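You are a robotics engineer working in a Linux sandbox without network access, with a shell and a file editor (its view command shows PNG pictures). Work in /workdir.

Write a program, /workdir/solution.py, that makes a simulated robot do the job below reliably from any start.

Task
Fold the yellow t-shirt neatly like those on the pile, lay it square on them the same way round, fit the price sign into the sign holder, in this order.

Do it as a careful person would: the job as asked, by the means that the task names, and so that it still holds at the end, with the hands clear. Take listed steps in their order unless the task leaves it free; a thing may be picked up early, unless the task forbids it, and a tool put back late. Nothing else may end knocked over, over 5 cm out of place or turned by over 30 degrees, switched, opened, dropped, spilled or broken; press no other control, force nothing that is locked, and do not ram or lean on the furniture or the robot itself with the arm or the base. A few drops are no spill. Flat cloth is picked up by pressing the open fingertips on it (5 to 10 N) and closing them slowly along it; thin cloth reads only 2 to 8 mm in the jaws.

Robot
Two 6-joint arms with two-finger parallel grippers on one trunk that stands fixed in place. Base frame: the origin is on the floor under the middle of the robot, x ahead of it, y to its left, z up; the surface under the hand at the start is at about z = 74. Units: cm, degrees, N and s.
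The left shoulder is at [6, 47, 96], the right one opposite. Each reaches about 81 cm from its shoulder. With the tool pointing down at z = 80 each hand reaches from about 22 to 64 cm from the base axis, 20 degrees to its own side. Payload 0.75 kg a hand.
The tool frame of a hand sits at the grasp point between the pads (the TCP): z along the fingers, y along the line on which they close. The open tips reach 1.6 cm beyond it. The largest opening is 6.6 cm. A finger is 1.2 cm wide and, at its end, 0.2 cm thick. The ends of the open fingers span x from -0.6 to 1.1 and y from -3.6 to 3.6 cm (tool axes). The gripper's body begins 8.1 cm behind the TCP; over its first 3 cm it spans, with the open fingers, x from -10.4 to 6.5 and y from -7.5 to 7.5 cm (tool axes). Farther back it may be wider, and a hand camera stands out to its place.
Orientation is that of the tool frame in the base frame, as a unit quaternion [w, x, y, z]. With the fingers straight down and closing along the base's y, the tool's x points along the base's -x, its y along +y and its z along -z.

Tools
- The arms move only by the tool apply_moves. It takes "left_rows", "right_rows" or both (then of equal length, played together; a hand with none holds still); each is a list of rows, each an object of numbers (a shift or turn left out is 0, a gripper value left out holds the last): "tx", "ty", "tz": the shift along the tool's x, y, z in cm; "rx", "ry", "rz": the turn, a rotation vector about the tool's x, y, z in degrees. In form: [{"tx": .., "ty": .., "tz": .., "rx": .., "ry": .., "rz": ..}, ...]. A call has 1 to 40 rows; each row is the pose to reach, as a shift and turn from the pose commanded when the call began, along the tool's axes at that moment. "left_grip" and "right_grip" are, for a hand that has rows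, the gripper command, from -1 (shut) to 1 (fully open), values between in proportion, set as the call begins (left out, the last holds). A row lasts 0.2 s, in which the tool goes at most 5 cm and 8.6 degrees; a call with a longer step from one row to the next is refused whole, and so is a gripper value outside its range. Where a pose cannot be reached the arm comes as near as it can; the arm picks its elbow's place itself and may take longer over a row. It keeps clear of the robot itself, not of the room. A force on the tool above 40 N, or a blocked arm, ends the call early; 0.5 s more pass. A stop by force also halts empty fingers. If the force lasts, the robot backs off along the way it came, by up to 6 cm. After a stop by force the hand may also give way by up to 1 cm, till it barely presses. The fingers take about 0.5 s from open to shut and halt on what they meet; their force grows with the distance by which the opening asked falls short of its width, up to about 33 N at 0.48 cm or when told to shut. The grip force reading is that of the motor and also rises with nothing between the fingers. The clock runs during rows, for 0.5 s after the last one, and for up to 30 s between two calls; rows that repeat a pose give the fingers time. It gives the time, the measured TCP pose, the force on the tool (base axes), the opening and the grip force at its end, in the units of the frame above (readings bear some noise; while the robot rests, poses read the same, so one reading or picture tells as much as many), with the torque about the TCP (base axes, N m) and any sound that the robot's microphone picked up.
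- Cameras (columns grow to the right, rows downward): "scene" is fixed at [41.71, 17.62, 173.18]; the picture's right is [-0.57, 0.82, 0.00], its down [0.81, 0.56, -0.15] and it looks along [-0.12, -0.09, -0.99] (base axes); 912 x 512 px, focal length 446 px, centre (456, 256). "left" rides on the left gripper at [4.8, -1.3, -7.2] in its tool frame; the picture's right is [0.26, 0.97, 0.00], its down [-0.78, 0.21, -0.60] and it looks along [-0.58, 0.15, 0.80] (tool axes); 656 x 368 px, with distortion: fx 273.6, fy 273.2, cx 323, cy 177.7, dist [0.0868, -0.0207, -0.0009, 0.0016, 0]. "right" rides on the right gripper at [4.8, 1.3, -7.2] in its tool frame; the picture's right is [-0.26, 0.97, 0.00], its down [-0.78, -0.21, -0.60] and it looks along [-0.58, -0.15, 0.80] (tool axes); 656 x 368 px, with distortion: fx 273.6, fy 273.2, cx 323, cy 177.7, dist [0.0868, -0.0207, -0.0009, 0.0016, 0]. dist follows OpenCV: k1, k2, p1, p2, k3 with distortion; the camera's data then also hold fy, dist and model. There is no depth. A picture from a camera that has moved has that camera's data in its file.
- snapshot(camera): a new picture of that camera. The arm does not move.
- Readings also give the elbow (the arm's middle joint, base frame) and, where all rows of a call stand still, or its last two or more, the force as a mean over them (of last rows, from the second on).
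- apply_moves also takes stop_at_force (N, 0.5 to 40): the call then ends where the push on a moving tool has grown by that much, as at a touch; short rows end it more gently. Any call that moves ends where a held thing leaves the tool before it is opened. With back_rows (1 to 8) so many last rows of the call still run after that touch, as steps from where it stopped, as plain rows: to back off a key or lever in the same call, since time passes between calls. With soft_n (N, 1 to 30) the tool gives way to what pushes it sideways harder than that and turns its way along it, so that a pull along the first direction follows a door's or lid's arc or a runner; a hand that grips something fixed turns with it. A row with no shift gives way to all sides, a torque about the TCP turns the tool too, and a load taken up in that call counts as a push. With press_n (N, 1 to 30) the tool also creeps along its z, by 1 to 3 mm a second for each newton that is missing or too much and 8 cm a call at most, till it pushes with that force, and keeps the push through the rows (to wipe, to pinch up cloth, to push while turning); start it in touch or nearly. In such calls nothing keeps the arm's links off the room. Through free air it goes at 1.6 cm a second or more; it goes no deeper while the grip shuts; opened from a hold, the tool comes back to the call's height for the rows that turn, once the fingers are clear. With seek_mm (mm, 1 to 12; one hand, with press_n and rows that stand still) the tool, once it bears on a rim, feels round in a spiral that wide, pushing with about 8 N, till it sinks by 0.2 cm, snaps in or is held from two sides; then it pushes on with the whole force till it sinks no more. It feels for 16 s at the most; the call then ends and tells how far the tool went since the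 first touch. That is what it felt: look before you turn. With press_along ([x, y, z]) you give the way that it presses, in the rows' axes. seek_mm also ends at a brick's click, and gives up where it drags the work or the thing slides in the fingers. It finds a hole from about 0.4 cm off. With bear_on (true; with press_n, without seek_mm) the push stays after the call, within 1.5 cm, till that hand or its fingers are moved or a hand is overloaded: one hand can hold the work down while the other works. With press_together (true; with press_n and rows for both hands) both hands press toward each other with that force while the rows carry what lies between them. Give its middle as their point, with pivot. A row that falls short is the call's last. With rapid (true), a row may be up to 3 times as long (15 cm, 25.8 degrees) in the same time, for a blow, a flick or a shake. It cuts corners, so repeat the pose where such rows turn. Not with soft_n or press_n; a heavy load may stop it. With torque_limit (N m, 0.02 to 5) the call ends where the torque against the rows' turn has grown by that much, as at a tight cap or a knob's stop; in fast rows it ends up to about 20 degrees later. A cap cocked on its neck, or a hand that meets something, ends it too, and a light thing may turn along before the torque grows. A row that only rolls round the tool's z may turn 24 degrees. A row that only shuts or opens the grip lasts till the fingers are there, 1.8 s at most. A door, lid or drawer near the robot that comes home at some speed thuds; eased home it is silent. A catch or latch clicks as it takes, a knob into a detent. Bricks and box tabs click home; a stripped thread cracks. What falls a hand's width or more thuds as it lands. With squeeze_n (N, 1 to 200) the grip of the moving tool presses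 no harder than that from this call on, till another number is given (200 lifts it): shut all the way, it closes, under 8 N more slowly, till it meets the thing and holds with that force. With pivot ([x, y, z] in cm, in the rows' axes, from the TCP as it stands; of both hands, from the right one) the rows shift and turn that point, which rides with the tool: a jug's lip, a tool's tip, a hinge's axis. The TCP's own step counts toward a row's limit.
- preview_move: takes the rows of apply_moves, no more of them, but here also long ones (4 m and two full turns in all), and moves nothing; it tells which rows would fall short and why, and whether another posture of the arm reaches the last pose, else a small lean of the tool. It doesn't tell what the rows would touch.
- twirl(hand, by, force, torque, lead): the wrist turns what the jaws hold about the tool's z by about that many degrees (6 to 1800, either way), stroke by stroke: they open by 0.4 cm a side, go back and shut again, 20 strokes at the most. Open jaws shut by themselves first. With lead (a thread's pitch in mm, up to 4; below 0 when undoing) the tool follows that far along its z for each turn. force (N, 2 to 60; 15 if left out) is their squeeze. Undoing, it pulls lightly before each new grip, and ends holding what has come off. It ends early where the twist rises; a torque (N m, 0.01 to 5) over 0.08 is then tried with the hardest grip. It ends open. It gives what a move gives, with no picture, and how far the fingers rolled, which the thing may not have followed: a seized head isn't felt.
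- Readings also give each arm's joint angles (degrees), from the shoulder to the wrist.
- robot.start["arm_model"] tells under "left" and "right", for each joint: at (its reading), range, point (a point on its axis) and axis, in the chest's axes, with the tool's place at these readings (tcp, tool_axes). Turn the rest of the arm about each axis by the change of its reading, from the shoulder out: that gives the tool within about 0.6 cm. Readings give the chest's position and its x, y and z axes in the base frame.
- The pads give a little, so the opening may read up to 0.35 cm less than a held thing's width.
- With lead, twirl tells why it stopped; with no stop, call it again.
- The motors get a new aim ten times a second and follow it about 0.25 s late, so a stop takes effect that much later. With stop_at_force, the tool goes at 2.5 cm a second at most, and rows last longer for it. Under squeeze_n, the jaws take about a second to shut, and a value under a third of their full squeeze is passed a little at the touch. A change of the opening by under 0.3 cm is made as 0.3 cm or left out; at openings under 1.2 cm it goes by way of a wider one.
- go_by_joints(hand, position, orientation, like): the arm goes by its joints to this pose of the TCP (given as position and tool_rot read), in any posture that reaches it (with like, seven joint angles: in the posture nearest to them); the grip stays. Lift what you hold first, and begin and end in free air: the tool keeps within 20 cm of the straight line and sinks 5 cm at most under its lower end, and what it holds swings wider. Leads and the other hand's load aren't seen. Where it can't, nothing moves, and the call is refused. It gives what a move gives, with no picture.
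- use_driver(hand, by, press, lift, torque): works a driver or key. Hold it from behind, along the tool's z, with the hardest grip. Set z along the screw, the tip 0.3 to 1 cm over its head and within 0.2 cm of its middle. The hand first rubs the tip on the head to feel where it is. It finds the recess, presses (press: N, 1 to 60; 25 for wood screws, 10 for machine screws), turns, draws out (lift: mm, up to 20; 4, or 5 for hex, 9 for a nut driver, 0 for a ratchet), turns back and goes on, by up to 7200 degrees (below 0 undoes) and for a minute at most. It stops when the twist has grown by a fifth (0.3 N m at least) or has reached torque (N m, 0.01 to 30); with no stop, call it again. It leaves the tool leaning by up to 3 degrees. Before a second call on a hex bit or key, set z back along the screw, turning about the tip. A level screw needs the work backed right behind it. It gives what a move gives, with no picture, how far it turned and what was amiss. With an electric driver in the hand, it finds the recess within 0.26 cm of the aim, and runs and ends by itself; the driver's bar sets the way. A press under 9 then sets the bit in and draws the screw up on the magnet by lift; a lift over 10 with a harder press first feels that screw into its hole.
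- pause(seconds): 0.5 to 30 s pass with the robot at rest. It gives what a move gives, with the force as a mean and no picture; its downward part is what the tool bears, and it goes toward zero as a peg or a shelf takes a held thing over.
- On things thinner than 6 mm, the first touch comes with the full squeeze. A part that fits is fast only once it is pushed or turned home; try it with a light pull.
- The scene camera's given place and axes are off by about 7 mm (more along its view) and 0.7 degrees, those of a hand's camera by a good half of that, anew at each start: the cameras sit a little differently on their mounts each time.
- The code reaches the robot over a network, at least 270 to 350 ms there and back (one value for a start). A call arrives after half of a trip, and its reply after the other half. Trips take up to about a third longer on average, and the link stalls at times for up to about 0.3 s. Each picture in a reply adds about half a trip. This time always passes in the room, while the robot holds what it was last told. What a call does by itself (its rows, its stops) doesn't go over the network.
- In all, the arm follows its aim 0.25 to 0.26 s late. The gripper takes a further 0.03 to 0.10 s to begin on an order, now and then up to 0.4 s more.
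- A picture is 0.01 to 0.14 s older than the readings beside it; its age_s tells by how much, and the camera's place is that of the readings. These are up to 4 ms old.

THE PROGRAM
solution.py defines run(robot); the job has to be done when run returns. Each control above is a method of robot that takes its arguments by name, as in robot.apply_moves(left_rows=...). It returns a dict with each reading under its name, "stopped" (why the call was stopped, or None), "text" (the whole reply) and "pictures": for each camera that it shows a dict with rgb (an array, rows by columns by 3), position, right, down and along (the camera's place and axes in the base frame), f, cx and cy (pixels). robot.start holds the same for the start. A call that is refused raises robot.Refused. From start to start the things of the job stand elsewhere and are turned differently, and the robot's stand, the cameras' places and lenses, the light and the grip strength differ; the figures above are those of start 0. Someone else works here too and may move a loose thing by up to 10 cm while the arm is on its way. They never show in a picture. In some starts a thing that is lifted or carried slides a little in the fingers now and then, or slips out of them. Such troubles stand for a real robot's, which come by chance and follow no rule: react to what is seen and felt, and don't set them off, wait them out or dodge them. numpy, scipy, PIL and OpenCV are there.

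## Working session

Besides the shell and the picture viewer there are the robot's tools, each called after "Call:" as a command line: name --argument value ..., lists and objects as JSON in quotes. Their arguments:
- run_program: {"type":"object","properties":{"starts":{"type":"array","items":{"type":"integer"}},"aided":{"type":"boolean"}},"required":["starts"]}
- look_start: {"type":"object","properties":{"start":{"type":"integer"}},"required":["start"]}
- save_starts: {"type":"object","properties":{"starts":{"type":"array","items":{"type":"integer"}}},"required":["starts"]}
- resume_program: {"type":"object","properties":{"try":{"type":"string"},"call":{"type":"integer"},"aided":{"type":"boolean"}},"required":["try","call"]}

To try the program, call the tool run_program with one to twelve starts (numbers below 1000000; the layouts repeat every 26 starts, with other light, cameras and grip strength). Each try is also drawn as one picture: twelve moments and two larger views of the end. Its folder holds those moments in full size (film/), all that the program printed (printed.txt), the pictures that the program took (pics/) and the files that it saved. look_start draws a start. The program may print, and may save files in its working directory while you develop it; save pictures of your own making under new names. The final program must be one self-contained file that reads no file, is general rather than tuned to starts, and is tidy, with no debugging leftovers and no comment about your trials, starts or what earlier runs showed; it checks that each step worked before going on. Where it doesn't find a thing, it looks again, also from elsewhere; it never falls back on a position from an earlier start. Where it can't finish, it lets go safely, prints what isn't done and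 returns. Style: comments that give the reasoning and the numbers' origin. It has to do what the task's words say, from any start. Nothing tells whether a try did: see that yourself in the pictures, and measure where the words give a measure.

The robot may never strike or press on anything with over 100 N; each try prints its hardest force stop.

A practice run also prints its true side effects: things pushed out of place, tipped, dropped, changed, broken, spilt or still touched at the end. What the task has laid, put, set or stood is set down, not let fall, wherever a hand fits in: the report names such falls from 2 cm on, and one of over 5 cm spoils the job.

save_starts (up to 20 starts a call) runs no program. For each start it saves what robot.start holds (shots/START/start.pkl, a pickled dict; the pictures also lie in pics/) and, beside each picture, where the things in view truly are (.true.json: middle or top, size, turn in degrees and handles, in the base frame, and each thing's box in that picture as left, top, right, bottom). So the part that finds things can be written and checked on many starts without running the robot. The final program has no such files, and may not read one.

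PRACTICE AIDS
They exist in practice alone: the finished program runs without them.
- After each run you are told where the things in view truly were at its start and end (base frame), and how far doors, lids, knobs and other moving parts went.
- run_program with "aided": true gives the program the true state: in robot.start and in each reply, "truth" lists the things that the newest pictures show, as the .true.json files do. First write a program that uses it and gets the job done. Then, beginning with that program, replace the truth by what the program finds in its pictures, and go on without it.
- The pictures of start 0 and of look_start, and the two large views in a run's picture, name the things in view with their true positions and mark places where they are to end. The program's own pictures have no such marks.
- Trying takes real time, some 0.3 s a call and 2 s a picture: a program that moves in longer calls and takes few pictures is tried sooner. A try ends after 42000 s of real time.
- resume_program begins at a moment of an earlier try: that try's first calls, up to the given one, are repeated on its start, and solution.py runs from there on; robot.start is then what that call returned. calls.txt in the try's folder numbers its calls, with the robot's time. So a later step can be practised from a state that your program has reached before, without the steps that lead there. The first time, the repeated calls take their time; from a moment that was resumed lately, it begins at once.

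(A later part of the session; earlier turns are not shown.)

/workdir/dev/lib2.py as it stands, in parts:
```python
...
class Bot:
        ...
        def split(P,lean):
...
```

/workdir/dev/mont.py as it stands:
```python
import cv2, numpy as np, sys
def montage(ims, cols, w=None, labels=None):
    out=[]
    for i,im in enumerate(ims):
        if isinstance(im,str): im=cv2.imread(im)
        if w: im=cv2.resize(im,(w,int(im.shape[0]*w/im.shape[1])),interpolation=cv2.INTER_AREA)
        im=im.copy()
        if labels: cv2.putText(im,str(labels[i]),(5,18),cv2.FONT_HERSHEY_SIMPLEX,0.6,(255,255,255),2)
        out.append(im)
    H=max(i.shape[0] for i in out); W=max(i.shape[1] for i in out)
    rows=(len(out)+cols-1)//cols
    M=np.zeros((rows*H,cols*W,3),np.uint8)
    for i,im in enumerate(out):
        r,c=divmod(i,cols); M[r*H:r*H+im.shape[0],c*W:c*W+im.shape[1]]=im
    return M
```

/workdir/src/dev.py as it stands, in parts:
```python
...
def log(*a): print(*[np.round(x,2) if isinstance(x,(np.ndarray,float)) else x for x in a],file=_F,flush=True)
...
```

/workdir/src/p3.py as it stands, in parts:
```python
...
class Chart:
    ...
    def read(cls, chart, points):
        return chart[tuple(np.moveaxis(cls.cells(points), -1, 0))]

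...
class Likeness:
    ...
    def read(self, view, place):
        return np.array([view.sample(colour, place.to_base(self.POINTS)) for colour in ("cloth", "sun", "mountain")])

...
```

View /workdir/view/a.jpg

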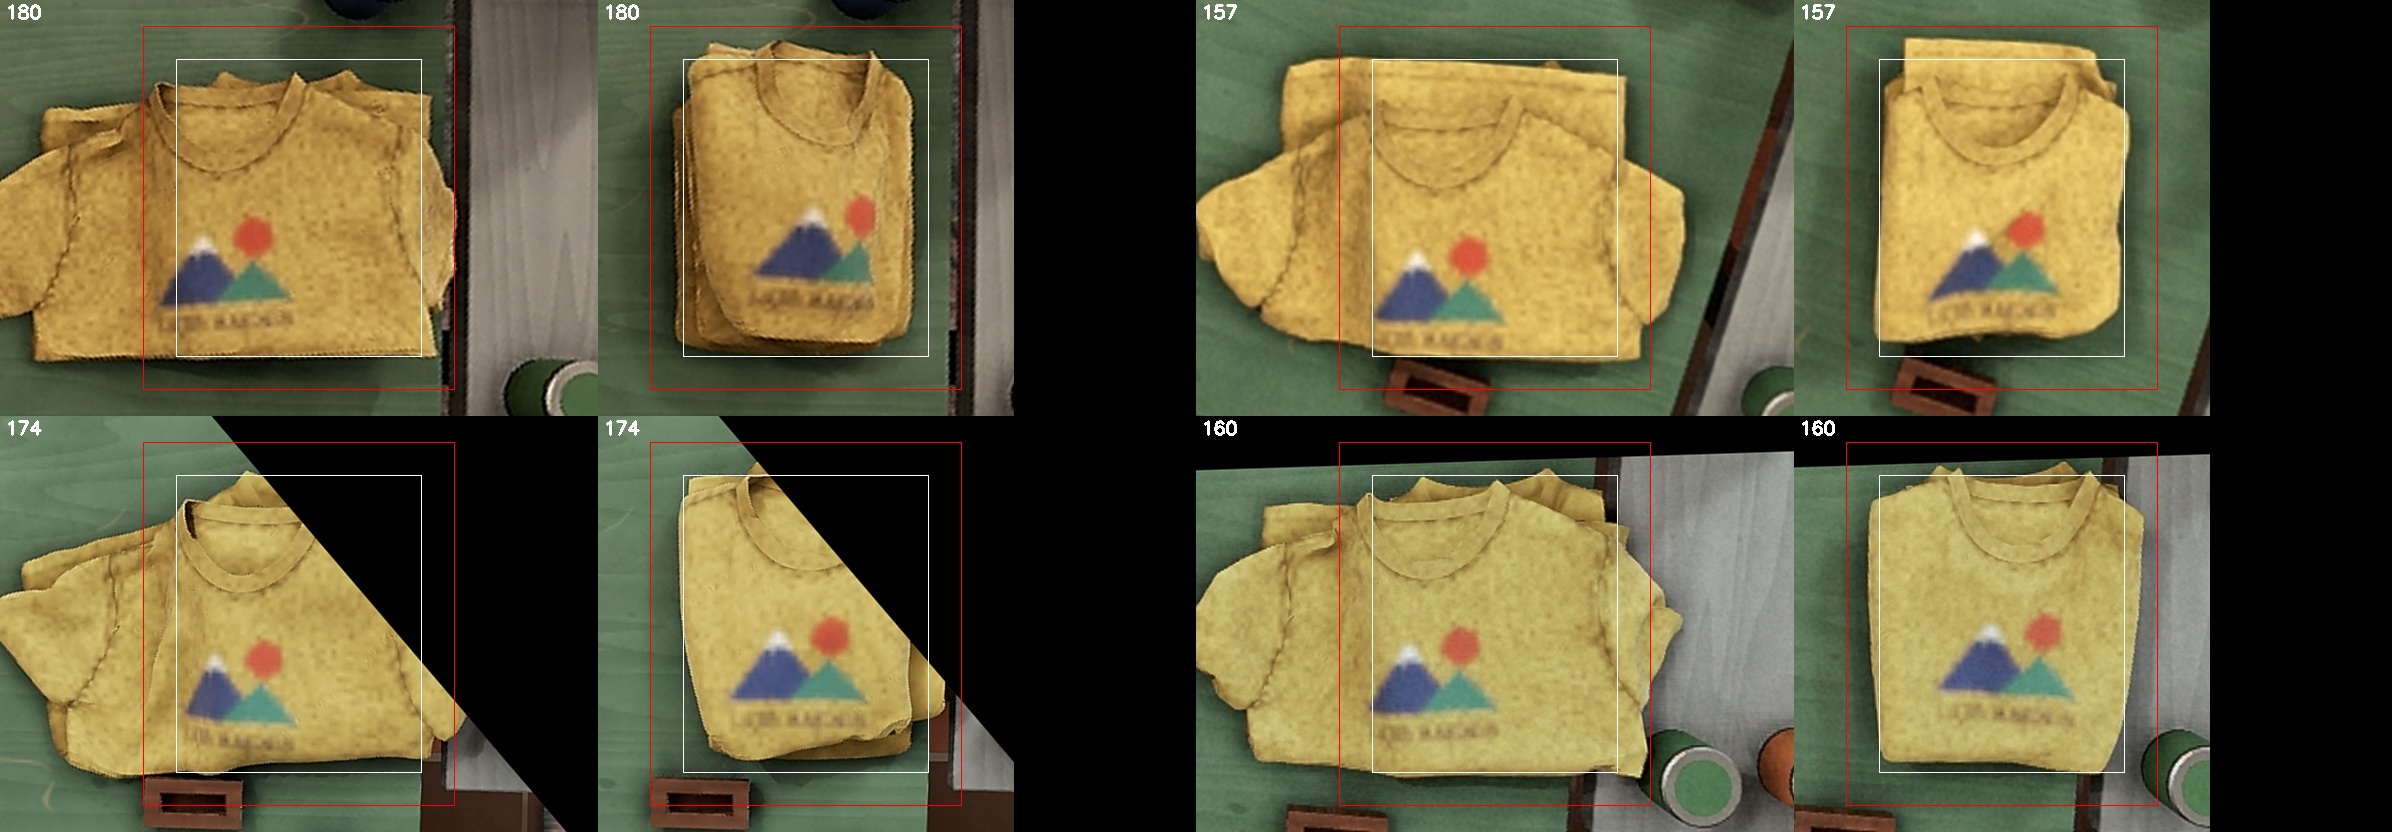

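```bash
cd /workdir && cat > dev/hl.py <<'E'
import glob,re,sys,numpy as np
def nums(s): return [float(x) for x in re.findall(r'-?\d+\.?\d*(?:e[-+]?\d+)?',s)]
def way(h): return np.array([np.cos(np.radians(h)),np.sin(np.radians(h))])
R=[]
for f in sorted(sum([glob.glob(f'runs/{r}_*/log.txt') for r in sys.argv[1:]],[])):
    L=open(f).read().split('\n')
    ds=[k for k,x in enumerate(L) if x.startswith('DOUBLED PLAN')]
    if not ds: continue
    d=ds[0]
    fl=nums([x for x in L[:d] if x.startswith('FLAT (')][-1]); hem=np.array(fl[3:5]); h=fl[5]; u=way(h); v=way(h+90)
    sn=[x for x in L[:d] if x.startswith('  snap') and "'own'" in x][-1]; o=np.array(nums(sn.split("'own'")[1])[:15]).reshape(5,3)[:,:2]
    db=[k for k,x in enumerate(L) if x.startswith('DOUBLED (') and k>d]
    if not db: continue
    sn2=[x for x in L[:db[0]] if x.startswith('  snap') and "'own'" in x][-1]; o2=np.array(nums(sn2.split("'own'")[1])[:15]).reshape(5,3)[:,:2]
    q=nums(L[d]); F=np.array(q[:2]); U=way(q[2]); V=way(q[2]+90)
    cal=nums([x for x in L if x.startswith('CAL')][0])
    D=nums(L[db[0]])
    a=(o-hem)@u; b=(o2-F)@U
    sl=[x for x in L[:d] if x.startswith('GRIP left')][-1]; sr=[x for x in L[:d] if x.startswith('GRIP right')][-1]
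    print(f[5:8],f[14:-8].ljust(3),'h%4.0f true hem-fit %5.1f %5.1f neck %5.1f mtn %5s | dbl hem %5.1f %5.1f neck %5.1f print %5.1f | long %5.1f'%(h,a[0],a[1],a[4],fl[9] if len(fl)>9 else '-',b[0],b[1],b[4],D[6],(b[0]+b[1])/2-b[4]),'seam %.2f %.2f'%(nums(sl)[-2],nums(sr)[-2]),'cal',cal[1:4],cal[7],cal[11])
E
python3 dev/hl.py 039 040 043
```

```text
039 107 h -60 true hem-fit   0.3  -0.2 neck  24.6 mtn 25.98 | dbl hem  19.3  20.9 neck  20.1 print  -1.4 | long  -0.0 seam 0.27 0.32 cal [-0.39, 0.02, -0.03] -0.19 -0.22
039 112 h -18 true hem-fit   0.7   0.6 neck  19.8 mtn 26.49 | dbl hem  19.3  20.3 neck  20.5 print  -0.7 | long  -0.7 seam 0.32 0.27 cal [0.08, -0.08, -1.05] 0.8 0.94
039 117 h -65 true hem-fit   0.8   0.9 neck  23.7 mtn  26.5 | dbl hem  19.0  21.5 neck  20.2 print  -0.3 | long   0.1 seam 0.32 0.29 cal [-0.31, -0.26, -0.32] -0.42 0.24
039 120 h -23 true hem-fit   1.5   0.8 neck  21.6 mtn 26.16 | dbl hem  17.3  20.0 neck  22.0 print   0.0 | long  -3.4 seam 0.21 0.24 cal [0.53, -0.13, -0.5] -0.17 1.16
039 121 h -61 true hem-fit   0.2   0.6 neck  24.5 mtn 25.91 | dbl hem  18.9  20.0 neck  20.4 print  -0.7 | long  -0.9 seam 0.29 0.29 cal [0.2, 0.25, 0.01] 0.58 0.35
039 122 h -62 true hem-fit   3.9   2.1 neck  24.1 mtn 25.83 | dbl hem  20.1  20.6 neck  19.4 print  -1.5 | long   1.0 seam 0.31 0.29 cal [0.66, 0.89, -0.85] 0.35 -0.11
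039 123 h -56 true hem-fit  -2.6  -2.7 neck  20.4 mtn 22.89 | dbl hem  16.3  21.3 neck  20.1 print  -1.7 | long  -1.3 seam 0.20 0.28 cal [-0.01, 0.05, -0.26] -0.19 0.98
039 125 h -63 true hem-fit   0.7   0.4 neck  24.6 mtn 25.26 | dbl hem  20.1  20.4 neck  20.6 print   0.1 | long  -0.4 seam 0.32 0.29 cal [-0.12, 0.16, -1.59] 0.62 1.65
039 127 h -44 true hem-fit  -0.3   0.4 neck  23.0 mtn  25.7 | dbl hem  19.5  21.2 neck  19.6 print  -0.8 | long   0.8 seam 0.19 0.33 cal [0.09, 0.3, 0.0] -0.15 -0.39
039 135 h -45 true hem-fit   0.6   0.1 neck  20.9 mtn 25.73 | dbl hem  19.1  21.3 neck  21.0 print  -0.2 | long  -0.8 seam 0.34 0.18 cal [-0.04, -0.41, -0.52] 0.15 0.87
040 108 h -46 true hem-fit   0.6   1.2 neck  21.9 mtn 24.96 | dbl hem  19.8  21.2 neck  19.9 print  -1.0 | long   0.6 seam 0.32 0.32 cal [0.42, 0.34, -0.27] -0.56 -2.25
040 110 h -56 true hem-fit   1.8   1.1 neck  23.6 mtn 25.74 | dbl hem  18.9  21.1 neck  19.6 print  -1.3 | long   0.4 seam 0.31 0.33 cal [0.11, 0.22, 0.0] -0.89 -0.87
040 112 h -16 true hem-fit   0.8   0.5 neck  22.0 mtn 25.89 | dbl hem  19.1  22.0 neck  20.8 print  -0.4 | long  -0.3 seam 0.32 0.27 cal [0.06, -0.02, -0.9] 0.84 0.97
040 113 h -50 true hem-fit   0.4   0.8 neck  23.4 mtn  26.2 | dbl hem  18.0  20.4 neck  21.1 print  -0.4 | long  -1.9 seam 0.28 0.32 cal [0.18, -0.14, -0.38] 0.18 0.65
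040 117 h -64 true hem-fit   0.7   0.7 neck  24.3 mtn 26.71 | dbl hem  19.8  20.6 neck  20.3 print  -0.7 | long  -0.1 seam 0.30 0.30 cal [-0.35, -0.29, -0.27] -0.39 0.26
040 118 h -63 true hem-fit   0.2  -0.4 neck  26.9 mtn 25.87 | dbl hem  18.7  20.8 neck  19.9 print  -0.8 | long  -0.2 seam 0.29 0.32 cal [-0.34, -0.92, -1.47] -0.1 1.3
040 119 h -43 true hem-fit   0.4   0.5 neck  24.2 mtn 25.83 | dbl hem  19.0  20.3 neck  20.9 print  -0.5 | long  -1.2 seam 0.33 0.22 cal [0.1, 0.04, -0.92] 1.02 -0.72
040 122 h -64 true hem-fit  -0.4   2.4 neck  24.6 mtn 25.75 | dbl hem  19.5  20.3 neck  19.9 print  -0.8 | long   0.1 seam 0.31 0.22 cal [0.63, 0.83, -0.88] 0.32 -0.09
040 123 h -50 true hem-fit   0.9   0.7 neck  22.6 mtn 26.35 | dbl hem  18.3  20.6 neck  20.3 print  -1.5 | long  -0.9 seam 0.25 0.30 cal [-0.06, 0.02, -0.13] -0.2 0.98
040 124 h -69 true hem-fit   1.0   0.3 neck  27.2 mtn 25.99 | dbl hem  18.5  21.7 neck  20.7 print  -0.7 | long  -0.7 seam 0.34 0.38 cal [0.28, 0.22, 0.63] -0.95 0.23
040 126 h -65 true hem-fit   0.4   0.6 neck  28.2 mtn 25.73 | dbl hem  19.8  20.6 neck  20.4 print  -0.0 | long  -0.2 seam 0.26 0.29 cal [0.24, -0.28, 0.41] 0.39 -0.37
040 135 h -46 true hem-fit   0.2   0.3 neck  24.2 mtn 26.21 | dbl hem  19.2  20.6 neck  20.2 print   0.1 | long  -0.3 seam 0.32 0.24 cal [-0.06, -0.42, -0.44] 0.12 0.86
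043 157 h -63 true hem-fit  -0.6   0.6 neck  25.9 mtn 25.42 | dbl hem  20.8  21.1 neck  18.3 print  -2.5 | long   2.6 seam 0.34 0.31 cal [0.67, -0.48, -0.46] 0.2 0.23
043 158 h  -5 true hem-fit   1.3   1.5 neck  27.8 mtn  25.0 | dbl hem  19.4  19.6 neck  20.7 print  -0.2 | long  -1.2 seam 0.23 0.29 cal [0.03, 0.08, -1.03] -0.22 -0.01
043 160 h -35 true hem-fit   0.8   0.9 neck  25.6 mtn 25.87 | dbl hem  19.8  18.0 neck  20.3 print  -0.2 | long  -1.4 seam 0.34 0.31 cal [-0.27, 0.15, -0.69] -0.43 -2.18
043 161 h -42 true hem-fit   0.3   0.3 neck  19.5 mtn 25.95 | dbl hem  18.8  20.3 neck  20.3 print  -0.6 | long  -0.8 seam 0.27 0.21 cal [0.22, -0.6, 0.3] 0.16 1.14
043 169 h -68 true hem-fit   7.0   1.2 neck  23.4 mtn 25.86 | dbl hem  20.1  21.3 neck  20.5 print  -0.6 | long   0.2 seam 0.34 0.30 cal [-0.17, 0.03, 0.38] -0.35 0.29
043 172 h -12 true hem-fit   0.9   0.4 neck  24.5 mtn  25.2 | dbl hem  19.9  20.4 neck  20.5 print   0.2 | long  -0.3 seam 0.29 0.35 cal [-0.08, 0.08, -0.15] -0.29 1.06
043 173 h -45 true hem-fit   0.2  -0.2 neck  23.3 mtn 25.91 | dbl hem  19.3  20.1 neck  20.4 print  -0.1 | long  -0.7 seam 0.30 0.32 cal [0.25, -0.39, -0.1] 0.62 0.19
043 174 h -39 true hem-fit  -0.8  -0.5 neck  21.4 mtn 25.35 | dbl hem  16.4  19.1 neck  20.5 print  -0.6 | long  -2.8 seam 0.29 0.20 cal [0.05, 0.33, -1.29] 0.15 -0.27
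043 175 h -34 true hem-fit   1.3   1.7 neck  22.7 mtn 25.89 | dbl hem  14.3  20.2 neck  21.9 print   0.2 | long  -4.6 seam 0.32 0.21 cal [0.2, 0.04, -0.22] -0.03 0.85
043 180 h -52 true hem-fit   0.2   1.0 neck  22.1 mtn 25.74 | dbl hem  20.0  20.5 neck  20.8 print  -0.8 | long  -0.6 seam 0.26 0.30 cal [0.05, 0.76, -0.26] -0.11 -0.61
043 181 h -37 true hem-fit   0.2   0.0 neck  27.1 mtn 26.44 | dbl hem  18.2  20.2 neck  20.1 print  -0.4 | long  -0.9 seam 0.32 0.28 cal [-0.31, 0.19, -0.48] -1.06 0.04
043 199 h -44 true hem-fit   0.1   0.3 neck  23.8 mtn 25.68 | dbl hem  18.7  18.9 neck  20.0 print  -0.3 | long  -1.2 seam 0.35 0.30 cal [0.07, 0.15, -0.83] 0.52 0.18
```

```bash
cd /workdir && grep -n "" runs/043_start157/log.txt | sed -n '/FLAT (/,/HELD AT/p' | cut -c1-230; grep CAL runs/043_start157/log.txt; python3 dev/pk.py 043 "157" "^FLAT \(" 13 4 >/dev/null; cat dev/fl.py | head -20
```

```text
108:FLAT (55.6 18.1 h-55.0) (45.1 37.1 h-62.6) 1.0 0.77712584 1.0 [25.42  0.62 26.33  2.18]
109:   FIND PILE (55.1 -3.1 h16.1) 1.0 0.68125784
110:[85 hover t=168.6 w=785] l [67.7 24.1 92. ] e[-0.3  0.3 -1. ] F[-8  4  0] o4.0 g0.0 q[33  0 69  0] | r [42.9 10.2 91.8] e[ 0.  -0.4 -1.2] F[-4 -7 -1] o3.95 g0.1 q[37  0 58  0] 
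111:  snap 86 scene ('own', [[56.8, 43.8, 74.2], [30.1, 28.6, 74.6], [38.2, -1.6, 76.8], [76.9, 19.7, 75.0]], [57.5, 14.3, 74.2], 78.0) ([55.3, -3.3], 18.0) ([55.0, -2.7], 16.0)
112:DISTURBED 0.0
113:[87 pinch t=171.8 w=790] l [66.9 24.2 77.8] e[-0.2  0.2 -0.6] F[0 1 0] o3.51 g0.1 q[ 45 -39  55  75] | r [42.3  9.8 77.4] e[-0.1 -0.4 -0.8] F[ 0 -1  0] o3.46 g0.0 q[ 47 -31  43  54] 
114:[88 pinch t=173.2 w=805] l [67.1 24.1 76. ] e[-0.3  0.4 -0.3] F[-6  4  5] o3.51 g0.3 q[ 44 -39  55  75] | r [42.5 10.3 76. ] e[ 0.1 -0.3 -0.1] F[-3 -7  7] o3.43 g0.0 q[ 44 -32  43  55] 
115:[89 pinch t=174.9 w=836] l [67.2 24.  76. ] e[-0.2  0.4 -0.3] F[-6  4  7] o3.51 g0.8 q[ 43 -39  55  76] 
116:[90 pinch t=176.6 w=865] l [67.4 24.1 75.9] e[ 0.1  0.  -0. ] F[-2  2  7] o1.14 g1.7 q[ 43 -40  55  76] 
117:[91 shut_on_cloth t=178.1 w=893] l [67.5 23.9 75.9] e[ 0.2 -0.1  0.3] F[ 2 -1  8] o0.34 g31.2 q[ 42 -40  54  76] 
118:GRIP left [(0.34, 31.2)]
119:[92 pinch t=179.9 w=919] r [42.5 10.4 76. ] e[ 0.1 -0.2 -0.1] F[-2 -5  8] o3.43 g0.0 q[ 44 -32  43  55] 
120:[93 pinch t=181.5 w=939] r [42.4 10.6 76. ] e[-0.1  0.2 -0. ] F[-2 -6  8] o1.2 g0.9 q[ 44 -32  43  56] 
121:[94 shut_on_cloth t=183.0 w=956] r [42.4 10.8 76. ] e[0.  0.2 0.3] F[-5 -8 10] o0.42 g7.4 q[ 43 -32  43  56] 
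122:[95 shut_on_cloth t=184.5 w=970] r [42.4 10.8 76. ] e[0.  0.2 0.3] F[-3 -7  9] o0.49 g1.6 q[ 43 -32  43  55] 
123:[96 shut_on_cloth t=185.7 w=983] r [42.4 10.8 76. ] e[0.  0.2 0.3] F[-3 -8  9] o0.31 g30.7 q[ 43 -32  43  55] 
124:GRIP right [(0.42, 7.4), (0.31, 30.7)]
125:DOUBLED PLAN (43.4 -2.8 h15.8) (55.1 -3.0 h15.8)
126:[97 carry t=189.1 w=1030] l [ 71.4  18.6 107.1] e[ 0.5  0.  -4.1] F[ 0  0 -1] o0.29 g31.0 q[38  0 42 51] | r [ 46.2   5.9 109.9] e[ 0.3  0.5 -3.4] F[-2 -2 -3] o0.31 g31.5 q[38  1 58 25] 
127:[98 carry t=194.8 w=1107] l [ 64.4  18.  105.4] e[ 0.3 -0.1 -3.4] F[ 5 -3  0] o0.26 g31.3 q[ 40   0  63 132] | r [ 71.8  -9.  110.3] e[-0.1  0.5 -1.8] F[-6 -2 -2] o0.29 g30.7 q[ 36   1  16 -76] 
128:[99 carry t=196.4 w=1125] l [ 64.1  18.1 102.1] e[-0.   0.  -0.7] F[ 2 -1  2] o0.26 g30.8 q[ 47   0  59 132] | r [ 71.7  -9.1 104.9] e[-0.1  0.4 -1.1] F[0 2 2] o0.29 g31.0 q[ 38   2  20 -77] 
129:   miss [ 0.82 -0.39 -0.92] [1.17 1.19 0.19]
130:[100 carry t=197.8 w=1142] l [63.3 18.2 95.6] e[-0.  -0.2 -2. ] F[ 4 -3  0] o0.26 g30.7 q[ 60   0  48 132] | r [ 70.4 -10.1  98.1] e[-0.2  0.5 -1.6] F[-9 -4 -2] o0.26 g30.7 q[ 36   1  35 -77] 
131:   miss [-0.05 -0.22 -1.36] [-0.26 -0.02 -0.99]
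132:[101 carry t=199.3 w=1161] l [57.5 16.9 92. ] e[-0.1 -0.1 -2.7] F[ 6 -4 -1] o0.26 g31.0 q[ 79   0  36 135] | r [ 64.9 -11.9  92.4] e[-0.2  0.3 -3.9] F[ 0  2 -2] o0.26 g30.8 q[ 36   1  57 -76] 
133:   miss [-0.09  0.04 -1.01] [-0.35 -0.42 -3.13]
134:[102 carry t=201.1 w=1187] l [50.2 15.  86.5] e[-0.2  0.1 -2.3] F[ 6 -4 -1] o0.26 g31.4 q[ 98   0  21 141] | r [ 58.1 -13.8  88.9] e[-0.1  0.1 -3.2] F[ 5  4 -1] o0.26 g30.7 q[ 74   1  36 -74] 
135:   miss [-0.14  0.1  -0.04] [ 0.03 -0.18 -0.18]
136:[103 carry t=202.7 w=1211] l [44.3 13.1 82.8] e[-0.   0.1 -0.3] F[ 0 -2  1] o0.26 g31.3 q[108   2  13 145] | r [ 51.6 -15.4  83.5] e[-0.4  0.  -2.6] F[ 3  3 -1] o0.26 g30.7 q[ 96   0  19 -71] 
137:   miss [ 0.07 -0.04  1.74] [-0.26 -0.07 -0.06]
138:[104 carry t=203.9 w=1229] l [42.  12.4 79.6] e[ 0.1  0.  -0. ] F[-1 -1  1] o0.26 g31.1 q[108   2  14 147] | r [ 49.5 -16.3  81.8] e[-0.3 -0.2 -2.5] F[ 4  4 -2] o0.26 g31.0 q[103   1  14 -72] 
139:   miss [ 0.07 -0.01  0.16] [ 0.04 -0.2  -0.06]
140:[105 carry t=204.9 w=1245] l [39.8 11.8 78.7] e[ 0.1  0.  -0.2] F[2 0 1] o0.26 g31.3 q[110   1  14 151] | r [ 47.5 -16.6  81.4] e[-0.2 -0.2 -2.3] F[ 3  3 -2] o0.26 g30.8 q[107   1  13 -70] 
141:   miss [-0.05  0.   -0.18] [0.13 0.01 0.01]
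142:[106 leave_fold t=206.1 w=1263] l [39.6 11.9 78.6] e[-0.1  0.  -0.3] F[ 1 -1  2] o2.47 g0.2 q[110   1  14 150] | r [ 47.4 -16.7  81.4] e[-0.3 -0.2 -2.2] F[ 3  2 -3] o2.47 g0.1 q[107   2  13 -71] 
143:[107 leave_fold t=207.5 w=1283] l [36.1 11.2 78.1] e[-0.2  0.3 -1.7] F[ 2 -2 -2] o2.47 g0.0 q[113  -8  13 163] | r [ 44.2 -17.7  82.5] e[-0.1 -0.4 -2. ] F[ 3  4 -1] o2.47 g0.0 q[114  -3  11 -65] 
144:[108 release t=208.5 w=1285] l [36.  11.2 78.2] e[-0.3  0.3 -1.7] F[ 2 -2 -2] o2.47 g0.1 q[113  -8  13 164] | r [ 44.1 -17.8  82.5] e[-0.2 -0.4 -2. ] F[ 4  2 -1] o2.47 g0.0 q[114  -4  11 -65] 
145:[109 release t=209.9 w=1286] l [35.8 11.3 86.6] e[-0.5  0.4 -2.3] F[ 0  0 -3] o2.47 g0.1 q[111  -4  27 160] | r [ 43.9 -17.8  90.8] e[-0.4 -0.4 -2.7] F[ 0 -1 -2] o2.47 g0.2 q[111  -2  25 -66] 
146:[110 park t=211.1 w=1287] l [36.  11.2 93.6] e[-0.3  0.3 -2.4] F[ 1  0 -3] o2.47 g0.0 q[105  -4  40 159] | r [ 44.  -17.7  93.3] e[-0.3 -0.4 -2.7] F[ 0  0 -2] o2.47 g0.1 q[108  -2  30 -66] 
147:[111 park t=214.2 w=1289] l [ 32.3  62.2 108.8] e[ 0.2  0.1 -1.3] F[ 0  0 -2] o2.47 g0.0 q[95 -1 96  0] 
148:[112 park t=216.5 w=1290] r [ 32.2 -62.3 108.7] e[ 0.2 -0.1 -1.3] F[ 1  0 -2] o2.47 g0.0 q[95  0 96 -1] 
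149:  snap 113 scene ('own', [[59.9, 15.2, 74.2], [67.3, -9.9, 74.8], [56.1, -16.2, 74.1], [47.0, 18.0, 74.3]], [60.9, 2.6, 78.7], 79.7)
150:DOUBLED (43.4 -2.8 h15.8) (40.7 -2.5 h15.6) [-2.51  0.93] -0.36 1.0 0.67119384
151:COLLAR [0. 0.] 0.067
152:[114 hover t=222.4 w=1295] r [62.  -5.7 91.6] e[-0.1 -0.4 -1.4] F[-8 -5  0] o2.47 g0.0 q[38  0 52  0] | l [46.7 -8.6 91.9] e[-0.1  0.7 -1.1] F[-5  6 -2] o2.47 g0.0 q[38  0 54  0] ['left hand out of reach, approached as far as 
153:  snap 115 scene ('own', [[59.9, 15.2, 74.2], [67.3, -9.9, 74.8], [56.1, -16.2, 74.1], [47.0, 18.0, 74.3]], [60.9, 2.6, 78.7], 79.7) ([55.2, -3.3], 18.0) ([55.0, -2.7], 16.0)
154:DISTURBED 0.0
155:[116 pinch t=225.1 w=1297] r [61.5 -5.7 83.3] e[-0.1  0.4  0.8] F[2 2 1] o5.38 g0.1 q[ 42  20  46 -24] | l [46.  -9.3 83. ] e[ 0.2 -0.3  0.5] F[0 0 1] o3.95 g0.0 q[ 46 -43  45  66] 
156:[117 pinch t=226.5 w=1303] r [61.7 -6.1 81. ] e[-0.1  0.5  0.6] F[-3 -2  0] o5.38 g0.1 q[ 42  21  44 -26] | l [45.8 -8.9 80.9] e[ 0.2 -0.4  0.5] F[ 1 -2  1] o3.95 g0.1 q[ 48 -46  43  70] 
157:[118 pinch t=228.3 w=1328] r [61.9 -6.  80.3] e[ 0.1  0.6 -0.1] F[-4 -2  7] o5.36 g0.0 q[ 42  22  43 -26] 
158:[119 pinch t=230.3 w=1368] r [62.  -6.  80.2] e[ 0.2  0.  -0.1] F[-9 -6  7] o1.22 g2.6 q[ 42  22  43 -27] 
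159:[120 shut_on_cloth t=231.8 w=1400] r [62.1 -5.9 80.2] e[0.  0.1 0.3] F[-1 -1  8] o0.39 g3.9 q[ 42  22  42 -27] 
160:[121 shut_on_cloth t=233.3 w=1427] r [62.1 -5.9 80.2] e[0.1 0.1 0.3] F[-5 -3 10] o0.44 g2.6 q[ 42  22  42 -27] 
161:[122 shut_on_cloth t=234.6 w=1451] r [62.2 -5.8 80.2] e[0.1 0.1 0.3] F[-4 -2 13] o0.26 g31.5 q[ 42  23  42 -27] 
162:GRIP right [(0.39, 3.9), (0.26, 31.5)]
163:[123 pinch t=236.3 w=1486] l [45.8 -8.9 79.6] e[ 0.2 -0.3 -0.8] F[-3  7  5] o3.95 g0.0 q[ 48 -47  42  71] 
164:[124 pinch t=238.2 w=1522] l [45.8 -9.  79.5] e[ 0.  -0.1 -0. ] F[-4  8  8] o3.98 g0.0 q[ 48 -47  42  71] 
165:[125 pinch t=239.4 w=1549] l [45.7 -8.9 78.6] e[-0.1  0.1 -0.9] F[-2  4  2] o1.27 g0.0 q[ 48 -47  41  72] 
166:[126 shut_on_cloth t=240.9 w=1575] l [45.7 -8.8 78.2] e[-0.   0.1 -0.2] F[-1  3  2] o0.0 g24.3 q[ 48 -48  41  72] 
167:GRIP left [(0.0, 24.3)]
168:[127 pinch t=242.3 w=1599] l [45.  -9.4 78.1] e[-0.7 -0.4 -0.2] F[-4  0  2] o4.63 g0.1 q[ 48 -47  41  72] 
169:[128 pinch t=243.9 w=1622] l [46.8 -8.7 82.7] e[-0.1 -0.1  0.2] F[0 0 0] o4.68 g0.0 q[ 46 -43  45  65] 
170:[129 pinch t=245.3 w=1642] l [46.8 -8.6 80.3] e[-0.2 -0.1 -0. ] F[-1  2  1] o4.65 g0.1 q[ 46 -44  43  67] 
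171:[130 pinch t=247.1 w=1683] l [47.  -8.7 79.7] e[-0.  -0.2 -0.7] F[-6  8  8] o4.68 g0.9 q[ 46 -45  42  68] 
172:[131 pinch t=248.2 w=1717] l [47.4 -8.4 79.6] e[ 0.3  0.3 -0.1] F[-2  8  7] o1.33 g1.6 q[ 46 -45  42  68] 
173:[132 shut_on_cloth t=249.8 w=1759] l [47.4 -8.5 79.6] e[ 0.  -0.   0.3] F[-3  7  8] o0.44 g5.8 q[ 46 -45  42  68] 
174:[133 shut_on_cloth t=251.3 w=1807] l [47.4 -8.5 79.6] e[ 0.  -0.1  0.3] F[-4  8  8] o0.52 g1.5 q[ 45 -45  42  68] 
175:[134 shut_on_cloth t=252.5 w=1851] l [47.4 -8.6 79.6] e[ 0.1 -0.1  0.3] F[0 0 7] o0.34 g30.9 q[ 46 -46  42  68] 
176:GRIP left [(0.44, 5.8), (0.34, 30.9)]
177:HELD AT [ 5.72 -8.21 78.42] [20.56 -7.99 78.9 ] [-8.03 -3.9  78.42] [ 6.82 -3.73 78.9 ] {'right': np.float64(48.61032718958751), 'left': np.float64(-19.548225979183158)}
CAL 7 [ 0.67 -0.48 -0.46] [-1.09 -0.49 -1.37] [ 0.2  -0.52 -0.17 -0.07] [ 0.23 -0.4   0.01  0.19]
"""fl.py run "starts": the spread shirt in its own frame"""
import sys; sys.path.insert(0,'/workdir/dev')
from pk import *
run=sys.argv[1]; L=[]; s=7
for n in sys.argv[2].split():
    lines,get=shots(f'/workdir/runs/{run}_start{n}')
    for k,l in enumerate([l for l in lines if l.startswith('FLAT (')]):
        q=nums(l); P=Place(vec(q[3],q[4],0),q[5]); v=get(r'^FLAT \(',k)
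        g=np.stack(np.meshgrid(np.arange(47,-5,-1/s),np.arange(28,-28,-1/s),74.3,indexing='ij'),-1)[:,:,0]
        uv=v.project(P.to_base(g)).astype(np.float32); im=cv2.remap(v.rgb,uv[...,0],uv[...,1],cv2.INTER_CUBIC)[...,::-1].copy()
        cv2.rectangle(im,(int(12.5*s),int(4.3*s)),(int(43.5*s),int(47*s)),(255,255,255),1); cv2.line(im,(0,int(24.65*s)),(56*s,int(24.65*s)),(0,0,255),1)
        L.append((im,n))
cv2.imwrite('/workdir/view/a.jpg',montage([a for a,_ in L],int(sys.argv[3]) if len(sys.argv)>3 else 4,None,[b for _,b in L]))
```

```bash
cd /workdir && cat dev/e28.py; for n in 104 107 112 117 120 123 127 129 135; do echo == $n; grep -E "^   REL|^PACKET|^GRIP|TROUBLE" runs/038_start$n/log.txt | tail -9 | cut -c1-170; done
```

```text
Job.hang=lambda *a:None
Job.peeking=False
def peek(s):
    if s.peeking:
        s.scene(); P=s.room.pile; t=TRUTH['yellow t-shirt'][0]
        log('PEEK',P.to_own(s.arms.tip('right')).round(1),' '.join('%.1f,%.1f,%.1f'%tuple(x) for x in P.to_own(np.array(t['own_corners']+[t['neck']]))))
Job.peek=peek
def inspect(self):
    P=self.room.pile
    for h in HANDS:
        self.arms.go(h,radial(h,at(P.origin-way(bearing(h,P.origin))*21,90),30),jaws=6.6,hold=2); self.picture(h); log('SIDE',h); self.arms.park()
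Job.inspect=lambda s:None
def finish(s,spots,headings):
    P=s.room.pile; a=s.arms
    for k,shift in enumerate([(0,0),(0,0),(1.5,2)]):
        s.peeking=k==0; s.lay(spots,headings,shift); s.peeking=False
        s.scene(); log('HELD%d'%k); rel(P)
        if k==0: s.picture('left'); s.picture('right')
    s.leave_fold(-P.left); state(s,'first',P); inspect(s)
    room=s.room; h0=room.height; room.height=lambda p,m=0: PILE_TOP+1.8
    sp={h:P(P.to_own(spots[h])[0]-0.7*(h=='right'),-7.6) for h in HANDS}
    s.hover(sp)
    hd=s.pinch({'right':Grip(sp['right'],P.heading+20,6.6,-P.ahead,35,9),'left':Grip(sp['left'],P.heading-10,5.5,P.ahead,45,6)})
    room.height=h0; sp={h:a.tip(h) for h in HANDS}; log('REPINCH',*[P.to_own(sp[h]) for h in HANDS],*[a.opening(h) for h in HANDS])
    s.lay(sp,hd,(0,0)); s.leave_fold(-P.left)
Job.finish=finish
def main(robot):
    job=Job(robot); job.survey(); job.attempt('fold',job.fold_shirt)
== 104
   REL [9.1, 0.5, 5.5, -2.0, -0.4, 2.7, -0.9, -1.7, 8.9, 1.2] [-10.6, -6.5, 9.8, -5.8, 10.5, 8.5, -11.3, 7.8] 82.3
   REL [10.3, 1.1, 6.9, -2.3, 0.3, 4.6, -0.9, -2.0, 8.8, 1.2] [-10.3, -6.9, 8.8, -6.9, 11.1, 8.9, -11.2, 7.8] 82.0
   REL [11.7, 4.4, 8.7, -2.5, 0.9, 5.7, 1.4, 0.1, 9.6, 1.0] [-10.6, -6.4, 9.0, -6.9, 12.3, 9.9, -9.4, 10.0] 82.1
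   REL [11.7, 4.4, 8.7, -2.5, 0.9, 5.7, 1.4, 0.1, 9.7, 1.2] [-10.7, -6.6, 8.9, -8.2, 12.3, 9.7, -9.3, 10.2] 81.5
GRIP right [(0.68, 10.9), (0.53, 27.5)]
GRIP left [(0.0, 21.5)]
GRIP left [(0.11, 27.3)]
   REL [12.6, -0.2, 8.4, -1.7, 1.3, 4.1, 5.3, -2.4, 11.2, 0.3] [-9.5, -7.2, 9.6, -7.9, 13.4, 7.8, -6.1, 8.9] 82.4
PACKET [0.66 0.34] -1.79 0.65214896 1.17
== 107
GRIP left [(0.29, 33.0)]
   REL [8.2, 0.1, 8.6, -3.4, -2.3, 3.5, -4.1, -0.4, 7.6, 1.1] [-11.2, -7.2, 8.6, -7.5, 9.5, 8.5, -13.1, 7.7] 82.2
   REL [8.2, 1.3, 8.6, -2.1, -2.2, 4.2, -4.8, -1.1, 7.5, 1.2] [-11.2, -7.2, 8.6, -6.7, 9.5, 9.1, -13.1, 8.4] 82.2
   REL [9.1, 10.0, 9.5, -2.7, -1.5, 5.2, -1.4, 2.3, 7.9, 1.5] [-10.9, -6.8, 8.6, -7.1, 9.3, 11.1, -12.6, 10.7] 82.3
   REL [9.1, 9.9, 9.5, -2.6, -1.5, 5.3, -1.4, 2.4, 7.9, 1.8] [-10.4, -7.6, 8.7, -7.1, 9.3, 11.3, -12.7, 10.8] 81.4
GRIP right [(0.67, 11.7), (0.44, 30.3)]
GRIP left [(0.46, 7.4), (0.27, 32.9)]
   REL [9.7, 2.6, 9.8, -1.2, -1.3, 6.0, -1.9, -0.7, 9.3, 1.4] [-10.4, -5.9, 10.1, -5.9, 11.5, 10.0, -10.2, 11.5] 81.9
PACKET [-0.6   1.58] -1.9 0.6949301 2.15
== 112
GRIP left [(0.46, 5.6), (0.32, 33.4)]
   REL [6.0, 3.1, 8.9, -4.0, -0.1, 4.0, -3.2, -1.0, 9.4, 1.8] [-9.3, -8.4, 8.5, -7.2, 7.3, 9.5, -13.0, 9.8] 83.4
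   REL [5.6, 4.1, 9.1, -4.0, -0.2, 4.1, -2.3, -0.5, 9.3, 1.9] [-9.6, -8.1, 8.6, -7.1, 7.1, 9.6, -13.5, 10.2] 83.7
   REL [7.7, 2.0, 9.6, -4.3, 0.4, 4.0, -1.3, -0.1, 9.8, 1.5] [-9.4, -7.8, 8.9, -7.1, 8.3, 8.6, -9.3, 11.2] 83.5
   REL [7.5, 2.2, 9.6, -4.2, 0.4, 4.0, -1.4, -0.1, 9.7, 1.7] [-9.9, -8.0, 9.3, -7.4, 10.2, 7.1, -9.8, 10.6] 82.0
GRIP right [(0.67, 11.8), (0.49, 29.3)]
GRIP left [(0.29, 32.5)]
   REL [6.4, 4.5, 9.7, -3.6, 1.4, 5.6, -0.5, -0.4, 10.1, 2.1] [-10.0, -7.1, 9.2, -7.1, 7.7, 9.8, -12.9, 9.9] 83.0
PACKET [-0.63  1.27] 4.91 0.5790896 2.21
== 117
   REL [9.2, 1.9, 8.6, -5.5, 1.4, 3.9, 1.4, 0.0, 10.2, -0.8] [-10.5, -6.1, 9.6, -7.0, 9.7, 9.0, -9.8, 6.7] 83.3
   REL [10.2, 2.1, 9.3, -2.8, 1.8, 4.7, 2.4, 1.9, 10.8, -1.7] [-10.3, -6.1, 10.0, -6.5, 12.7, 7.5, -7.6, 9.4] 82.4
   REL [10.2, 2.2, 9.6, -2.9, 1.8, 4.8, 2.4, 1.9, 11.3, -2.2] [-9.8, -8.0, 10.4, -7.8, 12.7, 7.5, -7.6, 9.7] 82.3
GRIP right [(0.38, 33.1)]
GRIP left [(0.13, 33.1)]
   REL [5.3, -4.7, 8.8, -0.0, 1.8, 3.4, 4.8, 0.6, 11.7, -2.8] [-8.7, -7.4, 10.3, -7.6, 10.1, 10.3, -11.9, 4.6] 83.7
PACKET [ 1.58 -2.58] -10.56 0.7746504 1.25
PACKET [ 1.35 -1.22] -15.14 0.6993955 2.91
TROUBLE the shirt does not lie neatly folded and square on the pile
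== 120
   REL [5.2, 0.3, 9.6, -4.3, 1.6, 3.9, -0.1, -0.0, 9.4, 0.8] [-10.5, -5.9, 8.8, -6.7, 7.7, 8.6, -13.1, 8.3] 82.0
   REL [5.1, 1.5, 9.9, -4.4, 1.3, 5.7, -0.5, -2.3, 9.3, 1.1] [-10.1, -5.9, 9.0, -6.6, 6.8, 10.0, -13.3, 8.6] 81.9
   REL [5.8, 3.9, 10.3, -4.7, 2.8, 6.3, 0.8, 0.6, 9.7, 0.9] [-9.9, -5.7, 9.3, -6.8, 7.7, 10.8, -12.4, 10.6] 81.9
   REL [5.8, 3.9, 10.4, -4.7, 2.8, 6.4, 0.8, 0.6, 9.7, 1.0] [-9.8, -6.9, 9.0, -7.8, 7.7, 10.8, -12.3, 10.8] 81.1
GRIP right [(0.71, 17.7)]
GRIP left [(0.45, 14.7)]
   REL [4.9, 2.0, 11.0, -4.3, 2.4, 6.3, 0.1, -1.3, 9.5, 0.6] [-9.5, -8.4, 9.7, -7.3, 6.4, 10.1, -14.2, 7.5] 81.3
PACKET [-1.83 -0.8 ] 5.28 0.6525694 2.69
PACKET [-1.86 -0.91] 8.86 0.6150526 2.27
== 123
   REL [8.3, -0.2, 9.3, -3.1, 1.5, 0.9, -0.8, 0.4, 11.2, -1.3] [-10.7, -4.6, 9.3, -6.7, 12.3, 6.2, -9.1, 8.1] 82.5
   REL [8.6, -0.4, 9.2, -2.9, 1.0, 1.5, -0.4, 0.4, 11.3, -1.6] [-10.9, -4.5, 9.3, -6.6, 12.5, 6.5, -8.3, 8.4] 82.6
   REL [10.6, 2.9, 9.8, -3.1, 2.2, 6.1, 1.6, 1.4, 11.4, -1.7] [-9.5, -5.8, 9.2, -6.4, 13.0, 8.2, -8.7, 8.9] 82.2
   REL [10.6, 2.9, 10.1, -3.2, 2.2, 6.1, 1.6, 1.4, 12.5, -1.5] [-10.0, -5.4, 8.3, -8.7, 12.9, 8.4, -8.7, 9.0] 82.2
GRIP right [(0.6, 25.3)]
GRIP left [(0.0, 19.3)]
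GRIP left [(0.0, 18.9)]
GRIP left [(0.0, 20.1)]
TROUBLE the fingers get no hold of the cloth
== 127
   REL [9.5, 1.8, 9.0, -2.7, -1.0, 3.5, -1.1, 1.4, 9.3, 1.4] [-10.1, -6.9, 10.3, -6.4, 11.6, 8.6, -11.4, 9.2] 82.3
   REL [9.0, 1.8, 9.0, -2.7, -1.3, 4.5, -1.0, -1.4, 9.0, 1.5] [-10.2, -6.7, 10.1, -6.3, 11.0, 8.6, -11.4, 9.2] 82.1
   REL [10.9, 3.4, 10.3, -2.7, 0.2, 3.7, -0.3, 0.4, 10.4, 0.8] [-10.0, -6.0, 10.4, -6.9, 13.0, 8.7, -7.8, 11.2] 82.4
   REL [10.9, 3.4, 10.3, -2.7, 0.3, 3.9, -0.3, 0.4, 10.5, 1.0] [-10.1, -6.2, 10.7, -7.7, 12.9, 8.6, -7.0, 12.2] 82.2
GRIP right [(0.64, 5.7), (0.43, 27.5)]
GRIP left [(0.0, 23.9)]
GRIP left [(0.0, 24.4)]
GRIP left [(0.0, 24.2)]
TROUBLE the fingers get no hold of the cloth
== 129
   REL [9.0, 5.2, 7.7, -6.3, -0.2, 2.7, -0.8, 0.2, 9.6, 1.5] [-9.7, -7.3, 11.1, -4.8, 9.8, 10.3, -11.4, 10.1] 82.9
   REL [9.0, 4.3, 7.8, -6.3, -0.1, 2.9, -0.4, -1.5, 9.5, 1.6] [-10.4, -7.3, 9.5, -6.8, 10.0, 9.9, -11.6, 9.8] 82.9
   REL [8.9, 5.5, 7.6, -6.3, 0.3, 3.5, 0.7, 0.8, 9.8, 1.4] [-10.3, -6.5, 9.4, -6.7, 10.3, 10.4, -10.5, 11.8] 83.0
   REL [9.1, 5.1, 7.5, -8.5, 0.7, 2.9, 0.8, 0.7, 9.5, -0.4] [-10.7, -8.0, 10.4, -8.4, 10.6, 9.5, -9.9, 11.5] 81.1
GRIP right [(0.78, 20.1)]
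GRIP left [(0.0, 23.0)]
GRIP left [(0.1, 32.9)]
   REL [12.2, 2.8, 8.1, -10.5, 3.7, 2.2, 6.9, 0.6, 11.9, -4.0] [-10.1, -7.0, 10.5, -12.0, 13.4, 7.1, -6.3, 9.1] 82.2
PACKET [ 2.8  -1.76] -14.13 0.41052064 2.06
== 135
   REL [9.3, 4.9, 9.8, -3.3, -1.8, 4.5, -0.1, -1.7, 8.4, -0.8] [-11.0, -6.0, 8.8, -6.2, 8.2, 10.2, -11.8, 6.0] 83.1
   REL [10.9, 6.4, 9.5, -2.4, -0.6, 5.9, 2.9, 1.1, 8.9, -2.4] [-11.7, -5.6, 8.8, -6.6, 11.1, 9.2, -9.9, 9.0] 82.2
   REL [10.9, 6.4, 9.6, -2.4, -0.5, 5.9, 2.9, 1.1, 8.8, -2.8] [-11.4, -6.7, 8.9, -8.3, 11.1, 9.2, -9.9, 9.2] 81.8
GRIP right [(0.7, 17.9)]
GRIP left [(0.53, 24.7)]
   REL [9.0, 9.5, 10.2, -2.5, 0.4, 7.5, 0.8, 6.9, 9.3, -3.2] [-10.6, -7.5, 9.8, -8.2, 9.3, 10.8, -11.2, 10.2] 82.2
PACKET [-0.21 -1.54] -2.03 0.6098052 3.99
PACKET [-2.87 -4.15] -1.47 0.37497646 3.45
TROUBLE the shirt does not lie neatly folded and square on the pile
```

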